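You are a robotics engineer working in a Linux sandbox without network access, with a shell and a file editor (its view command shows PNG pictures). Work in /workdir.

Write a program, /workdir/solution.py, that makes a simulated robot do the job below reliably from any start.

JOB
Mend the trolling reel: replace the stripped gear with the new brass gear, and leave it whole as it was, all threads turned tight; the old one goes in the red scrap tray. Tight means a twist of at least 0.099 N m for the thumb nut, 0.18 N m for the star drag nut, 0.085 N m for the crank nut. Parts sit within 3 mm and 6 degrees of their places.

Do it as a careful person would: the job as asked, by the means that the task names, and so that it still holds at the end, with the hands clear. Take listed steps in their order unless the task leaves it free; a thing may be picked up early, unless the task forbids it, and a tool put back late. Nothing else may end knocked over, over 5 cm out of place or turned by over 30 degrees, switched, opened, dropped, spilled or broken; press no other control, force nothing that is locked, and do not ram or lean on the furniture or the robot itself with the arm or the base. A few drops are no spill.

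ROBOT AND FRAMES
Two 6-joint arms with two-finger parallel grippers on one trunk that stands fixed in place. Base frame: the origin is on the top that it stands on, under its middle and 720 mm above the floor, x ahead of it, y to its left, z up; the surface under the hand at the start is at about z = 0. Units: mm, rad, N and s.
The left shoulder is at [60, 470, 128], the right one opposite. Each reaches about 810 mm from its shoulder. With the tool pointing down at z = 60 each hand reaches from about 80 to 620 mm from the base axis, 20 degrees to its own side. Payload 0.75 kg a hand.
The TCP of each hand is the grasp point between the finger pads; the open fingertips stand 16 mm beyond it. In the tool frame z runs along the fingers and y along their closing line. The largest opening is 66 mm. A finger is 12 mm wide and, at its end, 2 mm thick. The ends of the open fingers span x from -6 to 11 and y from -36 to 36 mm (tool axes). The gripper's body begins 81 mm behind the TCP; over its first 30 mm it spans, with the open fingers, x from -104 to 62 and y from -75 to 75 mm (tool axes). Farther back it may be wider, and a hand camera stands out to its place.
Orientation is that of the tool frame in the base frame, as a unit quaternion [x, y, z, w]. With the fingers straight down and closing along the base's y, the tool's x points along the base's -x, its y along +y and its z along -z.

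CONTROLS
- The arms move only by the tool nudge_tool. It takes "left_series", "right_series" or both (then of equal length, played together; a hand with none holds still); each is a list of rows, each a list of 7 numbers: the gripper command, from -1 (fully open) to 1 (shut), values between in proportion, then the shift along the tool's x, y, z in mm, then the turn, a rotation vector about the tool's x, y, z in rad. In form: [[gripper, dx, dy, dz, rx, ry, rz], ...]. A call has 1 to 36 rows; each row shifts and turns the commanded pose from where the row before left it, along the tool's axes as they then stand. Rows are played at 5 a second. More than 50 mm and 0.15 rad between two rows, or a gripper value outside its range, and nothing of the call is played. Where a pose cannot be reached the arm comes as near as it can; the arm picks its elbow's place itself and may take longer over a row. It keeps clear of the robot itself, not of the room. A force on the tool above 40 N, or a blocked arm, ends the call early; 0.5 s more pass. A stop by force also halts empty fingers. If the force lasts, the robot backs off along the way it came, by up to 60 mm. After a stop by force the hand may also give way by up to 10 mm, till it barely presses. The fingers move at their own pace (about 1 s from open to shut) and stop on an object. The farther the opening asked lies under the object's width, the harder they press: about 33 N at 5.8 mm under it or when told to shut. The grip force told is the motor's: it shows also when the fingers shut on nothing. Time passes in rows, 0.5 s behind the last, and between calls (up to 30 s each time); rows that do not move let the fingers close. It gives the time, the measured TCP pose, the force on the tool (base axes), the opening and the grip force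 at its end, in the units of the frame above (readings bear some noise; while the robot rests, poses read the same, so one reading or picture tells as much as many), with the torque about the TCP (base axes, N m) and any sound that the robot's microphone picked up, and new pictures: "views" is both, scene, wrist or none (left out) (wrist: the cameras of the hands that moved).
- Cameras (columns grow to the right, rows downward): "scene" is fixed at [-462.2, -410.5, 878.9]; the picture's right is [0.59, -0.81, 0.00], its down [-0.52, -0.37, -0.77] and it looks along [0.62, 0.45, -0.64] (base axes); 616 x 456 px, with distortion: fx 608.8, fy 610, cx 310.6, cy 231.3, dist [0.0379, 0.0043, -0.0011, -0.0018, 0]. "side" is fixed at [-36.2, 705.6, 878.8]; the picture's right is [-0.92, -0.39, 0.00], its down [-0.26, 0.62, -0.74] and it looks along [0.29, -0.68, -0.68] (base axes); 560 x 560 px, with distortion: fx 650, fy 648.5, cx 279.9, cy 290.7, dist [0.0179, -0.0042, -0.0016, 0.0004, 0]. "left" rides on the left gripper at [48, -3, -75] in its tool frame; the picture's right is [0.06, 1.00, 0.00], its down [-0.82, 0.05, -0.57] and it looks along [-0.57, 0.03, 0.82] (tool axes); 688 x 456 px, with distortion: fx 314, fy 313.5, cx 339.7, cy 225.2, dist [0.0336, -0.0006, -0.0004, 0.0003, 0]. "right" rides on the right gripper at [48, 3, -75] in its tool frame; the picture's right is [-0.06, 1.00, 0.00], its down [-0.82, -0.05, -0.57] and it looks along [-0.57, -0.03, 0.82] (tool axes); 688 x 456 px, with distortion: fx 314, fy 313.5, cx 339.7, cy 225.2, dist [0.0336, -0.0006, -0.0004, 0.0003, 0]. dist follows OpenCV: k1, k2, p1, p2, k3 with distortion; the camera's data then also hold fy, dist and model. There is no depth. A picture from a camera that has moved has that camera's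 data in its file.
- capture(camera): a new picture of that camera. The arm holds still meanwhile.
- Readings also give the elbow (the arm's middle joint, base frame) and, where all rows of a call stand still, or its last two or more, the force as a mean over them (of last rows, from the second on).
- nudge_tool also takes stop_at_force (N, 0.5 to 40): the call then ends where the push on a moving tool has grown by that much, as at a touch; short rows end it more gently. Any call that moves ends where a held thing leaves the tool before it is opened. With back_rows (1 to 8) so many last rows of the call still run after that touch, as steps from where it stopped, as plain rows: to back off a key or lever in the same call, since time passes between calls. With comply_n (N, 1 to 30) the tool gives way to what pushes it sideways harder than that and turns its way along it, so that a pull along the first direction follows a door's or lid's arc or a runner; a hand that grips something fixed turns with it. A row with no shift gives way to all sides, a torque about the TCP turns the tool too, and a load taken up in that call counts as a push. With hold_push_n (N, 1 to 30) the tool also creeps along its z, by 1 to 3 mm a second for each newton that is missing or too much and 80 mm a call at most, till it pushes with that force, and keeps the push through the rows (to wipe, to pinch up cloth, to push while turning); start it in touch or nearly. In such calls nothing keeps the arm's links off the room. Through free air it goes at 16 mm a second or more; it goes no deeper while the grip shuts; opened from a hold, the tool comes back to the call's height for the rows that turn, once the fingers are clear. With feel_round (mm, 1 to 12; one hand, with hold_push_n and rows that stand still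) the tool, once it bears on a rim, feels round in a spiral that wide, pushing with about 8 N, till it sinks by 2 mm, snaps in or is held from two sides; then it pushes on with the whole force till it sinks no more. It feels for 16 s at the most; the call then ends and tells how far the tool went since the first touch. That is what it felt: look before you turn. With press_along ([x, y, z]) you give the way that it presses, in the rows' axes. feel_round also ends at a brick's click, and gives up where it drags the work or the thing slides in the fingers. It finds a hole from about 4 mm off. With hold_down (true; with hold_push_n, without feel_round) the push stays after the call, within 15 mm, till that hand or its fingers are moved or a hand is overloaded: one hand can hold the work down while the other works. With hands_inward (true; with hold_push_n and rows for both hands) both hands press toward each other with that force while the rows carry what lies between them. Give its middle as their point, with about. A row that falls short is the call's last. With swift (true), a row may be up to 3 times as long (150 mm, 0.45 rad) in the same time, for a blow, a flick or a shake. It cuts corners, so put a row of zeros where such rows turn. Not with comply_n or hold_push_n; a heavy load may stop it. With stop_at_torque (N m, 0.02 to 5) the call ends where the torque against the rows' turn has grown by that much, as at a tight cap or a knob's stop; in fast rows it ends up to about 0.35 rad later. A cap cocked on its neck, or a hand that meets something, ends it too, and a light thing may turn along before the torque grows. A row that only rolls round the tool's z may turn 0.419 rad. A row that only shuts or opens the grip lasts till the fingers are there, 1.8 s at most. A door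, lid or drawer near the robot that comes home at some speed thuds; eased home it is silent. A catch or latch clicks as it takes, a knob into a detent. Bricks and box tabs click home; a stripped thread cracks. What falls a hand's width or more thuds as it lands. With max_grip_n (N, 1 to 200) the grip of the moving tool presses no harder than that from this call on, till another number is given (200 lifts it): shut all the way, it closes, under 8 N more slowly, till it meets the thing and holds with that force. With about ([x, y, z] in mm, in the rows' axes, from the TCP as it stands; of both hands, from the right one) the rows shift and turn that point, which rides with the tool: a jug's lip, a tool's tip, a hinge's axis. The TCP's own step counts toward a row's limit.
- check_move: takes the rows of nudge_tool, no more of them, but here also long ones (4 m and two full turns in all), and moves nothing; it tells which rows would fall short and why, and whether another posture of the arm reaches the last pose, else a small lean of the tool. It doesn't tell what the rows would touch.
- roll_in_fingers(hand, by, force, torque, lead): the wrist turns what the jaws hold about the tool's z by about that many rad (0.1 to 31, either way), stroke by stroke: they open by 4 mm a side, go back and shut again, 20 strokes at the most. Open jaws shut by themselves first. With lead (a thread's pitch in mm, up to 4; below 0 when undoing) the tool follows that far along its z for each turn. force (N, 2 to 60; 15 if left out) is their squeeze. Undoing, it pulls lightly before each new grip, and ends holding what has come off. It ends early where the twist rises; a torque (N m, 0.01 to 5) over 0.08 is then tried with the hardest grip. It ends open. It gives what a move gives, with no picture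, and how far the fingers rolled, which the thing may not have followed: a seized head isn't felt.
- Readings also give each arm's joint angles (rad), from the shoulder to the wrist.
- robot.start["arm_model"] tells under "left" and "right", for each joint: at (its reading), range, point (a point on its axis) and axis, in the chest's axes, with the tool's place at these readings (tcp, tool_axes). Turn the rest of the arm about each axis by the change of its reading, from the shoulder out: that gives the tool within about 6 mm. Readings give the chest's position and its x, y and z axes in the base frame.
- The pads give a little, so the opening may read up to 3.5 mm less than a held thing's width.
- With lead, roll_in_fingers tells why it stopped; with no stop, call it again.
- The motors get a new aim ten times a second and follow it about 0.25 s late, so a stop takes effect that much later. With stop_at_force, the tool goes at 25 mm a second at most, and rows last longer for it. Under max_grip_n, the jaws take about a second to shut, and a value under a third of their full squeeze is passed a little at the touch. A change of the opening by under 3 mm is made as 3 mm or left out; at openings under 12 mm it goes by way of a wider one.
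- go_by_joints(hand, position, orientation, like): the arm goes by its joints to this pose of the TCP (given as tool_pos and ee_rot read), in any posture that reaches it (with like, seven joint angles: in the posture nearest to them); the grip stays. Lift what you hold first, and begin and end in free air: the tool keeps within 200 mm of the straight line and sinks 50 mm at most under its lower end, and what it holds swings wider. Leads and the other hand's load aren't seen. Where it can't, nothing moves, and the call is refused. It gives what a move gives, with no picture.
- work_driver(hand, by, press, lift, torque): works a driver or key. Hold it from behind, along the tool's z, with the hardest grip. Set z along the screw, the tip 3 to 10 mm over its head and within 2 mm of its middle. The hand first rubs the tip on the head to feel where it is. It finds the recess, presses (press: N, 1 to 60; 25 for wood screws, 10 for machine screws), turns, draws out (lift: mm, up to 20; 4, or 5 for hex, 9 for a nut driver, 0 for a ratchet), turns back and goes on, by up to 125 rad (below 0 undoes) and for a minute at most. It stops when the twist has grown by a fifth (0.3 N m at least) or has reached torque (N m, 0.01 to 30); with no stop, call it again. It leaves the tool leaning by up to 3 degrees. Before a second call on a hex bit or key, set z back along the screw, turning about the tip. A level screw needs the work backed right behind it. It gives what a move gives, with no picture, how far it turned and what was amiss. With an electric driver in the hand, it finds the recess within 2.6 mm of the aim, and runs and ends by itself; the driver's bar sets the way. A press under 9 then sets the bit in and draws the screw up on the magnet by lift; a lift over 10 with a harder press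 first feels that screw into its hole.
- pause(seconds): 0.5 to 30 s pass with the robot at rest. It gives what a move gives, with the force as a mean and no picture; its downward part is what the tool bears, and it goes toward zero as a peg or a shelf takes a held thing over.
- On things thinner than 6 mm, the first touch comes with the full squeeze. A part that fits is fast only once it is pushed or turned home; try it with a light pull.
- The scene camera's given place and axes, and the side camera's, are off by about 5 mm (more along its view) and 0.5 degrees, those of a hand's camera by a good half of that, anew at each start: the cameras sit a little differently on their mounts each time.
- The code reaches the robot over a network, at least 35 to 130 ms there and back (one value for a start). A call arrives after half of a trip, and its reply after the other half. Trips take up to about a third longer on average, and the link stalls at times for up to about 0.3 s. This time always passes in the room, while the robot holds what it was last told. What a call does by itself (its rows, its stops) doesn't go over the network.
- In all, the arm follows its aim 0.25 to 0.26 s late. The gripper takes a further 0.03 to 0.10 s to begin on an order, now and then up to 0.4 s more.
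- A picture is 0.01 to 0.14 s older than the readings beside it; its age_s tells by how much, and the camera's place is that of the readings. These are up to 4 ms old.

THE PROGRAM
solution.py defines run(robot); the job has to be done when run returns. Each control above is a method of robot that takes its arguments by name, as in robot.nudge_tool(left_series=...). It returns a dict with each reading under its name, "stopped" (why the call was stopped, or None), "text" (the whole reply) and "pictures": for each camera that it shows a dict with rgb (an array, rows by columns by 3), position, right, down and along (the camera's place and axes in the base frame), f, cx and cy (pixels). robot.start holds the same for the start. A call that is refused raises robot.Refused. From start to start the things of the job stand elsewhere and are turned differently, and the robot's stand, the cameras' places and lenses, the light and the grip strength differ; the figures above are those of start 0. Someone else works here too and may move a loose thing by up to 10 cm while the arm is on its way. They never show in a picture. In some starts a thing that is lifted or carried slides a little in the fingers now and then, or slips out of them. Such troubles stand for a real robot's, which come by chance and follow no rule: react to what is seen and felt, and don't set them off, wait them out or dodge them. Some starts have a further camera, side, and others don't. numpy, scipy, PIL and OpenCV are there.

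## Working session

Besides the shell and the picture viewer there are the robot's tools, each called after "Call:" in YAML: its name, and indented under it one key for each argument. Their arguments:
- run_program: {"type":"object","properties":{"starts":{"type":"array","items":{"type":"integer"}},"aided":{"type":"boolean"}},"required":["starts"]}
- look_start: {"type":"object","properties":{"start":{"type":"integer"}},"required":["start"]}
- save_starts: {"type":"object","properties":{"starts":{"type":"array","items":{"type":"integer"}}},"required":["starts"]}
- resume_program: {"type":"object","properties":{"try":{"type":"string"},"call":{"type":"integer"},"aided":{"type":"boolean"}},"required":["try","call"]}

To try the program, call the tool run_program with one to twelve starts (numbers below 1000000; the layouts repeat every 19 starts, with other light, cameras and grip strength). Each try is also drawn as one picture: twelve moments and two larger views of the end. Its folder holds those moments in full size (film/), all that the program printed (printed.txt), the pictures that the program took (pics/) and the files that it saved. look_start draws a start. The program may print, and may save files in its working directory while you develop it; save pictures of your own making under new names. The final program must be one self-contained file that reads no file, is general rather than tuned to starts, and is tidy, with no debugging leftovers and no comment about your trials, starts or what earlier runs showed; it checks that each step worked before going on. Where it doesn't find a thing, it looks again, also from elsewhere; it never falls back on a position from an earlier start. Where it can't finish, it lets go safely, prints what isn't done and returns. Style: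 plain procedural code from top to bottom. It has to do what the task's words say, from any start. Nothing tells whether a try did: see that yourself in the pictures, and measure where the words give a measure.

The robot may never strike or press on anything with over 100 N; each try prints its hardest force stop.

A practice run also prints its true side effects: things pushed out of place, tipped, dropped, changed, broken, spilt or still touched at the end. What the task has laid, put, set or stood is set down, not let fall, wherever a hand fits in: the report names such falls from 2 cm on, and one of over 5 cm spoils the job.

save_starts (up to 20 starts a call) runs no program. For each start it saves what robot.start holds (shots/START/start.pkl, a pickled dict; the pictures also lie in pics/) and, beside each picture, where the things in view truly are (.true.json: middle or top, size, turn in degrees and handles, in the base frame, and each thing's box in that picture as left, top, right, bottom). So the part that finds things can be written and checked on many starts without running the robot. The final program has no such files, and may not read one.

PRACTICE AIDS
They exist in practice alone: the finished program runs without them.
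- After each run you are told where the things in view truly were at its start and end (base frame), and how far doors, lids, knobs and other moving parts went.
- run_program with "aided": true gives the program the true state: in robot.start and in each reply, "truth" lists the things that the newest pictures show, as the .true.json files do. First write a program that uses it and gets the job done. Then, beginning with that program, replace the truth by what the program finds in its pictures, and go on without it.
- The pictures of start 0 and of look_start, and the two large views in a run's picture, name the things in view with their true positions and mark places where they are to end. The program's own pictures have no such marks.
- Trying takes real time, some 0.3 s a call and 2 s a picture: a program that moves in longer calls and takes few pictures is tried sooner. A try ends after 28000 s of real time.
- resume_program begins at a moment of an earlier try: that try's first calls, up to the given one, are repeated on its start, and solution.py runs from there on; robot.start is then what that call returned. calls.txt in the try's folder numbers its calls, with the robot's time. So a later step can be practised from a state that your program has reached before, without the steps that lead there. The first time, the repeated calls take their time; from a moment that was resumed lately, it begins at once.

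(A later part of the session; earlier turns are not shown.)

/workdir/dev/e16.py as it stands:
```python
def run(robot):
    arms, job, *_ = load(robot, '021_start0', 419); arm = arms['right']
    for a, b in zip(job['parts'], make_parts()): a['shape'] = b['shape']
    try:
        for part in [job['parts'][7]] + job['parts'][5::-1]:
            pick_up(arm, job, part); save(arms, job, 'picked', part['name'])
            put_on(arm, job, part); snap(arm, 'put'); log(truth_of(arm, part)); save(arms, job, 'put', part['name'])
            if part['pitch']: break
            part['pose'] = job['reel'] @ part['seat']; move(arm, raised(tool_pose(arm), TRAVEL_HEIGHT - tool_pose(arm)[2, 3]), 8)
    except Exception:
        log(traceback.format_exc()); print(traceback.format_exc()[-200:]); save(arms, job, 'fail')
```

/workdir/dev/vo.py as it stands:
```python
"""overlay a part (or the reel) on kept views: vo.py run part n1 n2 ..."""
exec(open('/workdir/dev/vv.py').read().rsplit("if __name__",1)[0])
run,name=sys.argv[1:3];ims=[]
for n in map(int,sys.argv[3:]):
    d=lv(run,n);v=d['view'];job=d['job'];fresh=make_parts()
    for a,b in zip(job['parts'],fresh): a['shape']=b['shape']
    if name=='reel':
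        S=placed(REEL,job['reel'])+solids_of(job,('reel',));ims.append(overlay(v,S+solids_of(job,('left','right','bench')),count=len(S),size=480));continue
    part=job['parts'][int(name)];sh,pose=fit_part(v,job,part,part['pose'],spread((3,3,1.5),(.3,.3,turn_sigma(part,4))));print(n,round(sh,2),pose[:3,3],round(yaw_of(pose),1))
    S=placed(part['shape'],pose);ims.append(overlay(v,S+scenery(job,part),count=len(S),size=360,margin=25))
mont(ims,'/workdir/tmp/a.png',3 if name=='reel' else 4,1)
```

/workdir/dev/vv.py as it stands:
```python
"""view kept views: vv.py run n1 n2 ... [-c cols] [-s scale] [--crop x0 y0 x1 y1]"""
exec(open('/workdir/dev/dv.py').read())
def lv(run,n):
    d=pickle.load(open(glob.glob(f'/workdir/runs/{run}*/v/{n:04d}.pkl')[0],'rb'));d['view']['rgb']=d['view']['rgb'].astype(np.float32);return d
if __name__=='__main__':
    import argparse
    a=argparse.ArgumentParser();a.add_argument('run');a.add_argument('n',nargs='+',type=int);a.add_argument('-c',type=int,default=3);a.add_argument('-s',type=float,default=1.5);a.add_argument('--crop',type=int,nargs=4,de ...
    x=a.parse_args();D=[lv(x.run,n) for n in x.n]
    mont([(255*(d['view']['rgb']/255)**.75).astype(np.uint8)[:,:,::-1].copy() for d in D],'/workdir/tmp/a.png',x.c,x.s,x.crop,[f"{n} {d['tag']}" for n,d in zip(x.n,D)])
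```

```bash
cd /workdir; grep -v "cal True" runs/022_start0/log.txt | cut -c1-165 | head -120
```

```text
419 > pick_up new gear
425    locate [(0.83, [246.0, -94.0], 90), (0.13, [266.0, -94.0], 90)]
425    fit new gear 0.85 94 [245.9 -94.1  -1.1] yaw 90.0 lean 0.0 by [-0.3  0.2 -0. ] T [245.0, -94.0] z0.0 yaw -46.0 tilt 0
427    settle 2 [0.6 0.5 0.4] z 22.4
428    locate [(0.75, [247.0, -91.0], 90), (-1.0, [238.0, -102.0], 90)]
428    fit new gear 0.46 65 [247.3 -91.   -1. ] yaw 90.0 lean 0.0 by [0.4 0.2 0.2] T [245.0, -94.0] z0.0 yaw -46.0 tilt 0
432    settle 3 [0.2 0.4 0.1] z 3.4
433    grip t 888.7 tip [247.8 -88.6   3.5] yaw 90.0 lean 0.3 w 29.4 32.7 F [1.2, 2.5, 1.0] Tz 0.05 q6 -0.35
435    fit new gear 0.54 83 [249.9 -89.1  29.6] yaw 89.7 lean 1.5 by [ 0.5 -0.3  2.1] T [246.0, -93.0] z24.0 yaw -46.0 tilt 0
435    held [ 2.7 -0.   2.4] [-0.2 -0.8  0. ]
435 < pick_up 16 None
435 CHECKPOINT picked new gear
435 > put_on new gear
439    fit new gear 0.72 111 [ 104.4 -111.   192.5] yaw 0.2 lean 0.8 by [-0.5  0.3  1.6] T [103.0, -111.0] z193.0 yaw -136.0 tilt 1
439    held [3.2 0.2 0.8] [-0.3 -1.6  0. ]
439 > line_up new gear
441    settle 2 [0.2 0.5 0.3] z 157.2
442    fit new gear 0.77 118 [ 105.9 -109.8  157.6] yaw 0.1 lean 0.6 by [-0.2 -0.1  0.9] T [105.0, -110.0] z157.0 yaw -136.0 tilt 2
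442    held [ 3.5  0.1 -0.1] [-0.3 -2.3  0. ]
442 < line_up 3 None
442 > slide_down new gear
443    push to 147.3 t 909.6 tip [ 108.5 -109.6  147.7] yaw 0.1 lean 2.3 w 29.4 32.3 F [-1.1, 2.1, -3.6] Tz -0.03 q6 1.52
443 < slide_down 1 True
443 > line_up new gear
444    settle 1 [0.3 0.5 0.2] z 147.3
445    fit new gear 0.69 104 [ 105.7 -109.9  147.7] yaw 0.1 lean 0.6 by [-0.1  0.1  0.2] T [105.0, -111.0] z146.0 yaw -136.0 tilt 2
445    held [ 3.6  0.3 -0.4] [-0.3 -2.2  0. ]
445 < line_up 2 None
446    swing -8.0 -> -7.9 t 914.0 tip [ 109.6 -109.7  139.3] yaw 0.1 lean 2.5 w 29.4 32.9 F [-0.7, -5.5, 1.1] Tz 0.04 q6 1.52
446 > slide_down new gear
447    push to 129.3 t 916.5 tip [ 109.5 -109.6  131.9] yaw -0.2 lean 2.2 w 29.4 32.9 F [-0.2, 1.1, 0.8] Tz 0.02 q6 1.53
448    push to 121.9 t 919.0 tip [ 109.6 -110.   120.9] yaw -0.2 lean 2.2 w 29.4 33.3 F [0.8, 1.5, -4.3] Tz -0.05 q6 1.52
449    push to 110.9 t 921.5 tip [ 109.3 -109.5  110.9] yaw -0.2 lean 2.3 w 29.4 33.4 F [-0.5, -2.3, -4.4] Tz -0.09 q6 1.52
450    push to 100.9 t 923.9 tip [ 109.3 -109.8  100.5] yaw -0.1 lean 2.5 w 29.4 32.9 F [-0.9, 10.2, 2.5] Tz 0.02 q6 1.52
451    push to 90.5 t 926.4 tip [ 109.2 -109.9   89.5] yaw 0.2 lean 2.4 w 29.4 33.0 F [-1.1, 0.5, -2.7] Tz 0.01 q6 1.51
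452    push to 80.5 t 928.6 tip [ 108.9 -109.9   84.2] yaw 0.0 lean 2.3 w 29.4 32.3 F [-0.6, 5.9, 9.9] Tz 0.0 q6 1.51
452 < slide_down 6 True
454 < put_on 19 None
455 T [105.0, -110.0] z84.0 yaw -136.0 tilt 0
455 CHECKPOINT put new gear
456 > pick_up side cover
461    locate [(0.92, [150.0, -284.0], 0), (-1.0, [130.0, -307.0], 0)]
461    fit side cover 0.92 234 [ 149.9 -284.3    0.5] yaw 0.1 lean 0.3 by [-0.2  0.1 -0.4] T [169.0, -284.0] z0.0 yaw -90.0 tilt 0
462    settle 1 [0.7 0.5 0.3] z 40.0
463    locate [(0.86, [150.0, -286.0], 0), (-1.0, [142.0, -292.0], 0)]
463    fit side cover 0.88 268 [ 149.7 -286.1    0.1] yaw -0.0 lean 0.5 by [-0.3  0.3 -0.4] T [169.0, -284.0] z0.0 yaw -90.0 tilt 0
469    settle 5 [0.4 0.  0.4] z 22.6
470    grip t 962.7 tip [ 149.4 -283.2   22.6] yaw 90.1 lean 0.4 w 29.1 33.0 F [2.3, 2.8, -0.2] Tz -0.05 q6 -0.30
472    fit side cover 0.91 236 [ 148.5 -286.    26.7] yaw -0.2 lean 0.2 by [-0.4  0.2 -0. ] T [168.0, -284.0] z26.0 yaw -90.0 tilt 1
472    held [ 2.5  0.2 22.5] [-0.2  0.3  0.3]
472 < pick_up 16 None
472 CHECKPOINT picked side cover
472 > put_on side cover
476    fit side cover 0.86 221 [ 105.6 -108.1  172.1] yaw 0.6 lean 0.7 by [ 0.  -0.1  0. ] T [125.0, -108.0] z171.0 yaw -90.0 tilt 0
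476    held [ 2.6  0.1 22.5] [-0.4 -0.2 -0.3]
476 > line_up side cover
486    settle 10 [0.2 0.7 0.3] z 180.2
487    fit side cover 0.87 220 [ 106.1 -110.2  157.5] yaw 0.2 lean 0.8 by [ 0.  0. -0.] T [125.0, -110.0] z156.0 yaw -90.0 tilt 1
487    held [ 2.6  0.1 22.5] [-0.4 -0.2 -0.3]
487 < line_up 11 None
487 > slide_down side cover
488    push to 170.1 t 999.5 tip [ 105.9 -108.9  167.9] yaw 89.5 lean 0.7 w 29.1 33.8 F [-0.8, -4.0, -4.6] Tz -0.02 q6 0.01
489    push to 157.9 t 1001.9 tip [ 106.1 -107.7  156.6] yaw 89.6 lean 0.7 w 29.1 32.7 F [1.0, -0.1, -2.7] Tz 0.03 q6 0.01
490    push to 146.6 t 1004.2 tip [ 104.6 -108.4  144.2] yaw 89.6 lean 0.7 w 29.1 33.2 F [-0.3, -5.2, -6.5] Tz -0.04 q6 0.01
491    push to 139.5 t 1006.0 tip [ 105.5 -107.5  137.9] yaw 89.6 lean 0.7 w 29.1 33.4 F [-0.4, -1.2, -3.4] Tz -0.05 q6 0.01
491 < slide_down 4 True
491 > line_up side cover
496    settle 5 [0.2 0.5 0.4] z 139.0
497    fit side cover 0.89 218 [ 106.  -109.7  116.8] yaw -0.2 lean 0.2 by [-0.  -0.2 -0. ] T [125.0, -110.0] z116.0 yaw -91.0 tilt 0
497    held [ 2.7  0.1 22.6] [-0.3  0.1 -0.4]
497 < line_up 6 None
498    swing -8.0 -> -7.2 t 1018.1 tip [ 106.2 -107.1  132.2] yaw 89.4 lean 0.9 w 29.1 32.9 F [-0.8, -8.0, -0.6] Tz 0.03 q6 0.01
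498 > slide_down side cover
499    push to 122.2 t 1020.4 tip [ 106.  -107.1  123.5] yaw 89.9 lean 0.5 w 29.1 33.1 F [-0.1, 8.3, 3.6] Tz -0.02 q6 0.00
500    push to 113.5 t 1022.6 tip [ 106.  -107.2  114.4] yaw 89.6 lean 0.4 w 29.1 33.5 F [-0.1, 1.3, -2.3] Tz 0.01 q6 0.01
501    push to 104.4 t 1024.9 tip [ 106.  -107.2  107. ] yaw 89.6 lean 0.3 w 29.1 32.8 F [0.2, 0.6, 1.3] Tz -0.01 q6 0.01
501 < slide_down 3 True
503 < put_on 31 None
504 T [125.0, -109.0] z84.0 yaw -90.0 tilt 0
504 CHECKPOINT put side cover
505 > pick_up thumb nut
510    cal False 0.86 25 [ 0.7 -0.3 -0.  -0.1 -0.1  0. ] err [-0.1  0.3  0.1  0.5  2.9 -5.3] [10.7 -0.3  0.7] [ 0.3  0.1 -0.2 -0.1 -0.2 -0. ]
510    locate [(0.89, [211.0, -1.0], 60), (0.05, [231.0, 13.0], 60)]
510    fit thumb nut 0.75 15 [210.8  -0.9  -0.6] yaw 60.1 lean 0.0 by [ 0.1 -0.3 -0. ] T [211.0, -1.0] z0.0 yaw -102.0 tilt 0
512    settle 2 [0.5 0.2 0.3] z 25.5
513    locate [(0.89, [212.0, -1.0], 60), (-1.0, [203.0, -9.0], 60)]
513    fit thumb nut 1.00 21 [211.6  -1.3  -0.6] yaw 60.1 lean 0.0 by [-0.2 -0.4 -0. ] T [211.0, -1.0] z0.0 yaw -102.0 tilt 0
517    settle 3 [0.3 0.8 0.7] z 6.7
518    grip t 1054.2 tip [211.4  -1.9   6.9] yaw 60.4 lean 0.8 w 14.0 32.8 F [-0.7, -5.0, 0.0] Tz 0.03 q6 0.32
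520    fit thumb nut 0.95 19 [211.5  -2.8  19.4] yaw 60.1 lean 0.6 by [ 0.  -0.  -0.2] T [211.0, -2.0] z20.0 yaw -101.0 tilt 1
520    held [-0.8  0.2  7.7] [-0.4 -0.5  0.3]
520 < pick_up 15 None
520 CHECKPOINT picked thumb nut
520 > put_on thumb nut
524    fit thumb nut 0.90 18 [133.7 -79.6 188. ] yaw -109.8 lean 0.5 by [ 0.2  0.5 -0.6] T [132.0, -79.0] z188.0 yaw 91.0 tilt 0
524    held [-0.3  0.2  8.2] [-0.4 -0.1  0.3]
524 > line_up thumb nut
536    settle 12 [0.6 0.2 0.3] z 124.1
537    fit thumb nut 0.70 15 [133.5 -79.2 116. ] yaw -110.1 lean 0.5 by [ 0.  -0.   0.1] T [133.0, -79.0] z116.0 yaw 90.0 tilt 0
537    held [-0.3  0.2  8.2] [-0.4 -0.1  0.3]
549    settle 12 [0.6 0.7 0.4] z 124.8
550    fit thumb nut 0.85 17 [133.9 -78.5 116.8] yaw -109.8 lean 0.7 by [ 0. -0. -0.] T [133.0, -78.0] z117.0 yaw 91.0 tilt 0
550    held [-0.3  0.2  8.2] [-0.4 -0.1  0.3]
550 < line_up 26 None
551    swing -8.0 -> -7.7 t 1124.7 tip [133.7 -79.  117.3] yaw -109.4 lean 0.5 w 14.0 33.5 F [-0.6, -8.9, 3.4] Tz 0.0 q6 -2.87
551 > slide_down thumb nut
551 < slide_down 0 True
552    stroke True t 1134.9 tip [133.7 -78.8 116.1] yaw -81.3 lean 0.9 w 14.0 33.5 F [0.4, -3.6, 4.3] Tz 0.05 q6 2.92
553    swing 9.0 -> 0.2 t 1136.4 tip [133.9 -78.8 116.3] yaw -81.4 lean 0.9 w 14.0 32.4 F [0.9, 8.5, -16.9] Tz 0.02 q6 2.92
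558    settle 2 [0.4 0.7 0.2] z 117.3
559    grip t 1148.6 tip [133.9 -79.1 117.5] yaw -106.8 lean 0.3 w 15.1 21.8 F [0.2, -7.5, -3.1] Tz -0.01 q6 -2.91
560    stroke True t 1157.8 tip [133.8 -79.1 116.9] yaw -80.7 lean 0.4 w 15.1 21.2 F [1.4, 3.4, -0.2] Tz 0.04 q6 2.91
568    settle 6 [0.6 0.7 0.2] z 115.1
569    grip t 1176.9 tip [134.1 -78.4 115.4] yaw -110.7 lean 0.2 w 14.6 23.7 F [-1.6, -1.7, 0.0] Tz 0.02 q6 -2.85
570    stroke True t 1186.4 tip [133.7 -78.5 114.8] yaw -81.0 lean 0.1 w 14.3 22.3 F [0.4, -1.2, 0.0] Tz 0.05 q6 2.91
575    settle 3 [0.3 0.1 0.2] z 115.2
576    grip t 1199.8 tip [134.2 -79.3 115.2] yaw -111.1 lean 0.2 w 14.6 22.8 F [0.7, -1.5, 0.3] Tz 0.0 q6 -2.84
577    stroke True t 1210.5 tip [134.1 -79.2 114.6] yaw -80.8 lean 0.2 w 14.3 22.8 F [1.2, 6.6, -0.3] Tz 0.07 q6 2.91
580    settle 1 [0.6 0.7 0.3] z 115.0
581    grip t 1219.5 tip [134.2 -78.5 115.3] yaw -110.6 lean 0.2 w 15.1 22.3 F [1.5, -0.9, 0.6] Tz -0.02 q6 -2.85
```

```bash
cd /workdir
grep -v "cal True" runs/022_start0/log.txt | cut -c1-165 | tail -9; python3 dev/vo.py 022 7 425 428 435 439 442 445; ls runs/022_start0/*.pkl
```

```text
589    grip t 1244.2 tip [134.1 -78.7 114.1] yaw -110.7 lean 0.2 w 14.8 22.9 F [-0.4, -7.5, -1.9] Tz -0.01 q6 -2.85
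590    stroke True t 1254.0 tip [133.8 -78.7 113.6] yaw -80.5 lean 0.3 w 14.8 23.2 F [0.1, -2.7, 0.6] Tz 0.1 q6 2.91
594    settle 2 [0.2 0.9 0.3] z 113.8
595    grip t 1265.3 tip [134.1 -78.8 113.8] yaw -110.8 lean 0.3 w 14.3 24.2 F [2.1, 5.6, -0.3] Tz -0.04 q6 -2.85
596    # nudge_tool stopped in row 17 (right hand): the torque grew by the amount asked; the commanded pose is now the measured one
596    stroke False t 1270.8 tip [133.8 -79.8 113.7] yaw 77.5 lean 0.3 w 14.3 24.2 F [0.3, 0.1, -1.2] Tz -0.19 q6 0.15
596 < put_on 76 None
597 T [133.0, -79.0] z104.0 yaw 99.0 tilt 0
597 CHECKPOINT put thumb nut
425 0.84 [245.89 -93.96  -1.52] 90.0
428 0.69 [247.33 -91.97   1.87] 90.0
435 0.62 [249.82 -89.96  30.92] 89.7
439 0.78 [ 103.76 -110.93  193.49] 0.2
442 0.75 [ 105.54 -109.83  158.08] 0.1
445 0.71 [ 105.69 -109.94  147.78] 0.1
runs/022_start0/ck_435.pkl
runs/022_start0/ck_455.pkl
runs/022_start0/ck_472.pkl
runs/022_start0/ck_504.pkl
runs/022_start0/ck_520.pkl
runs/022_start0/ck_597.pkl
```

View /workdir/tmp/a.png

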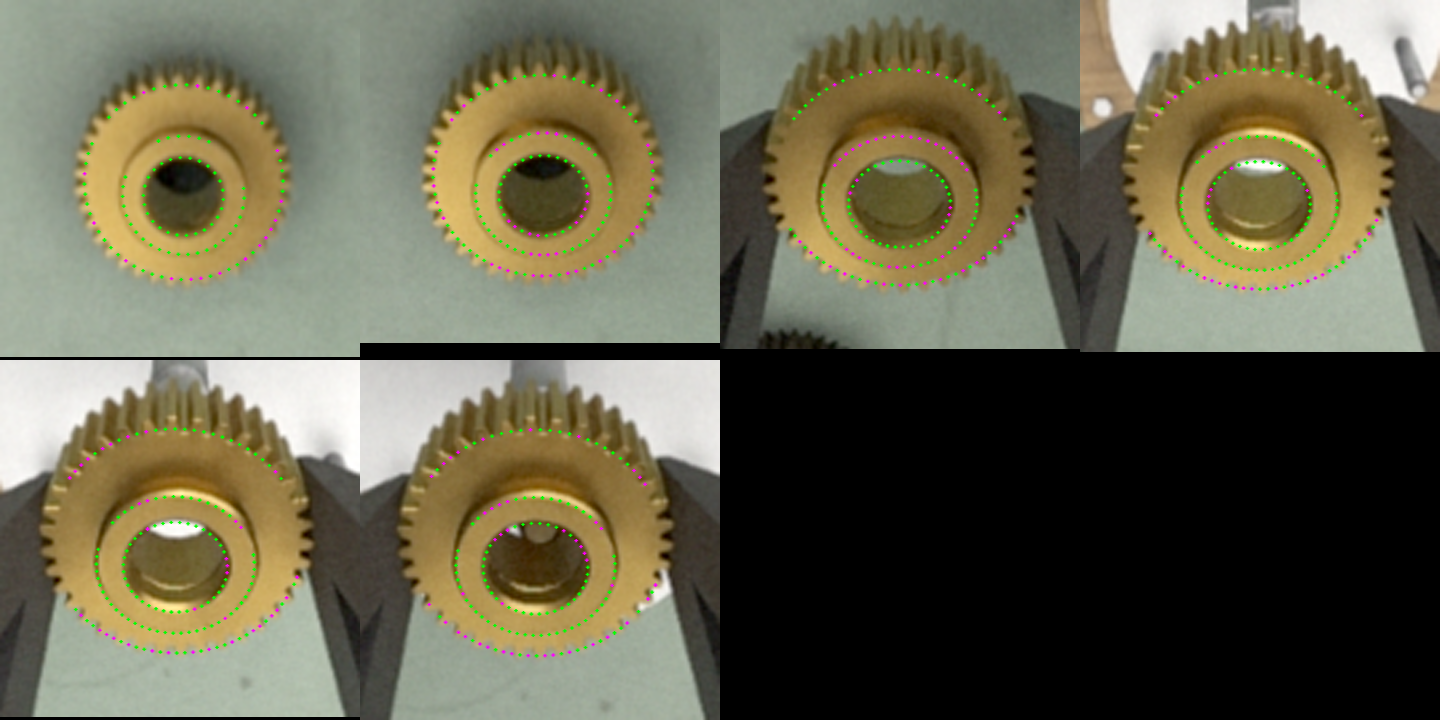

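```bash
cd /workdir && wc -l dev/p*.py dev/x_common.py dev/e16.py && cat dev/p10_geometry.py dev/p20_solids.py dev/p25_colours.py dev/p27_shapes.py
```

```text
   54 dev/p10_geometry.py
   23 dev/p20_solids.py
   13 dev/p25_colours.py
   32 dev/p27_shapes.py
  232 dev/p30_vision.py
   58 dev/p32_search.py
   44 dev/p34_fingers.py
   46 dev/p40_arm.py
  237 dev/p42_motion.py
   41 dev/p44_look.py
   23 dev/p50_parts.py
   68 dev/p52_watch.py
   67 dev/p54_plan.py
   80 dev/p60_bench.py
  151 dev/p62_reel.py
   79 dev/p70_survey.py
   13 dev/plot.py
   62 dev/x_common.py
   11 dev/e16.py
 1334 total
import cv2
import numpy as np
from scipy.spatial.transform import Rotation

# ---------------------------------------------------------------------------------------------
# Poses: 4 x 4 matrices in mm. Angles are in degrees unless a name or a comment says rad.
# ---------------------------------------------------------------------------------------------


def frame(position=(0, 0, 0), yaw=0.0, axes=None):
    pose = np.eye(4)
    pose[:3, :3] = Rotation.from_euler("z", yaw, degrees=True).as_matrix() if axes is None else axes
    pose[:3, 3] = position
    return pose


def inverse(pose):
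    return frame(-pose[:3, :3].T @ pose[:3, 3], axes=pose[:3, :3].T)


def carry(pose, points):
    return np.asarray(points, float) @ pose[:3, :3].T + pose[:3, 3]


def twist(six):
    """The pose for a shift (mm) and a rotation vector (rad)."""
    return frame(six[:3], axes=Rotation.from_rotvec(six[3:]).as_matrix())


def untwist(pose):
    return np.r_[pose[:3, 3], Rotation.from_matrix(pose[:3, :3]).as_rotvec()]


def yaw_of(pose):
    return float(np.degrees(np.arctan2(pose[1, 0], pose[0, 0])))


def lean_of(pose):
    return float(np.degrees(np.arccos(min(1.0, abs(pose[2, 2])))))


def wrap(angle, period=360.0):
    return (angle + period / 2) % period - period / 2


def spread(shift, turn):
    """Standard deviations of a pose: mm and degrees, one number or three of each."""
    return np.r_[np.ones(3) * shift, np.radians(np.ones(3) * turn)]


def length(vector):
    return float(np.linalg.norm(vector))


# ---------------------------------------------------------------------------------------------
# Shapes: each thing is a list of solids. A solid is a unit cone or box under an affine map,
# with a colour and the edges worth looking for (t: top rim, b: bottom rim, s: sides).
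# ---------------------------------------------------------------------------------------------


def solid(is_round, half_x, half_y, low, high, colour, edges, at=(0, 0), yaw=0.0, taper=1.0):
    place = frame((at[0], at[1], low), yaw) @ np.diag([half_x, half_y, high - low, 1.0])
    return {"round": is_round, "place": place, "taper": taper, "colour": colour, "edges": edges}


def disc(radius, low, high, colour, edges="", at=(0, 0), top=None):
    return solid(True, radius, radius, low, high, colour, edges, at, taper=(top or radius) / radius)


def block(half_x, half_y, low, high, colour, edges="", at=(0, 0)):
    return solid(False, half_x, half_y, low, high, colour, edges, at)


def placed(shape, pose):
    return [{**piece, "place": pose @ piece["place"]} for piece in shape]


# Ranges of log red/green, log blue/green and log brightness, each against the bench.
COLOURS = {"wood": ((0.27, 0.37), (-0.26, -0.14), (-0.8, -0.05)),
           "brown": ((0.21, 0.33), (-0.24, -0.08), (-1.4, -0.5)),
           "red": ((0.7, 1.7), (0.0, 0.22), (-1.5, 0.05)),
           "blue": ((-0.55, -0.15), (0.45, 0.9), (-1.2, 0.2)),
           "gold": ((0.26, 0.43), (-0.95, -0.42), (-1.1, 0.35)),
           "black": ((0.06, 0.18), (0.03, 0.16), (-2.2, -0.75)),
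           "steel": ((0.08, 0.16), (0.08, 0.17), (-0.7, 0.7)),
           "paper": ((0.12, 0.19), (0.02, 0.08), (-0.35, 0.45)),
           "bench": ((-0.03, 0.03), (-0.03, 0.03), (-0.9, 0.4))}
VIVID = ("wood", "brown", "red", "blue", "gold", "black")


def gear_shape(colour):
    return [disc(14.2, 0, 12, colour, "t"), disc(8.5, 12, 16, colour, "t"), disc(5.6, 16, 16.05, "hole", "t")]


# The reel's frame is on the bench under the shaft, with x toward the reel's middle. A part's is at its foot.
SIDES = (-1, 1)
REEL = [block(59.7, 74.1, 0, 12.5, "wood", "tb", (20, 0)),
        *[block(24.9, 7.4, 12.5, 30.6, "wood", "tb", (20, 50 * y)) for y in SIDES],
        *[disc(3.1, 12.5, 16.7, "shiny", "tb", (20 + 50 * x, 64.6 * y)) for x in SIDES for y in SIDES],
        *[disc(2.4, 30.6, 33.8, "shiny", "tb", (20 + 14 * x, 50 * y)) for x in SIDES for y in SIDES],
        disc(41.9, 12.5, 84, "shiny", "t", (20, 0)), disc(4.5, 84, 96, "pin", "", (20, 0)),
        block(3, 36, 45, 60, "shiny", "", (73, 0)), block(6, 11, 45, 60, "shiny", "", (66, 0)),
        disc(4.9, 84, 137, "pin", "s"), block(3, 4.4, 137, 144, "pin"), disc(2.8, 144, 153, "pin", "s"),
        disc(2.8, 153, 154, "pin", "ts", top=1.7),
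        *[disc(2.3, 84, 112.4, "pin", "s", (28, 31 * y)) for y in SIDES],
        *[disc(2.3, 112.4, 113, "pin", "t", (28, 31 * y), 1.35) for y in SIDES]]
COVER = [disc(41.7, 18, 20, "red", "t", (20, 0)), disc(41.7, 0, 18, "shiny", "", (20, 0)),
         disc(14.65, 20, 32, "red", "tb"), disc(6.15, 32, 32.05, "hole", "t"),
         *[disc(3.35, 20, 20.05, "hole", "t", (28, 31 * y)) for y in SIDES]]
THUMB_NUT = [disc(7.8, 0, 16.8, "shiny"), disc(7.8, 16.8, 18.2, "shiny", top=6.7), disc(6.7, 18.2, 18.3, "steel", "t")]
STAR = [*[solid(True, 12.7, 6.1, 6.4, 14, "gold", "tb", carry(frame(yaw=72 * k), (-14, 0, 0)), 72 * k) for k in range(5)],
        disc(9, 0, 6.4, "gold"), disc(5.5, 14, 14.05, "hole", "t")]
CRANK = [disc(10, 0, 7.9, "shiny"), disc(10, 7.9, 8, "steel", "t"), block(7, 51.7, 2, 6, "steel", "t"),
         *[disc(8.7, 6, 29, "black", "s", (0, 43.9 * y)) for y in SIDES],
         *[disc(8.7, 29, 33, "black", "tbs", (0, 43.9 * y), 6.4) for y in SIDES]]
CRANK_NUT = [disc(8.85, 0, 13, "blue", "bs"), disc(8.85, 13, 15, "blue", "ts", top=7.15)]
TRAY = [block(50, 37, 0, 4, "red"), *[block(2.5, 42, 0, 26, "red", "t", (52.5 * x, 0)) for x in SIDES],
        *[block(50, 2.5, 0, 26, "red", "t", (0, 39.5 * y)) for y in SIDES]]
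LEAFLET = [block(6.7, 210, 0, 26.5 * (k + 0.5), "paper", "", (13.4 * (k + 0.5), 0)) for k in range(10)]
POST = [disc(46, 0, 50, "shiny"), disc(32, 50, 400, "shiny", "", (-8, 0))]
```

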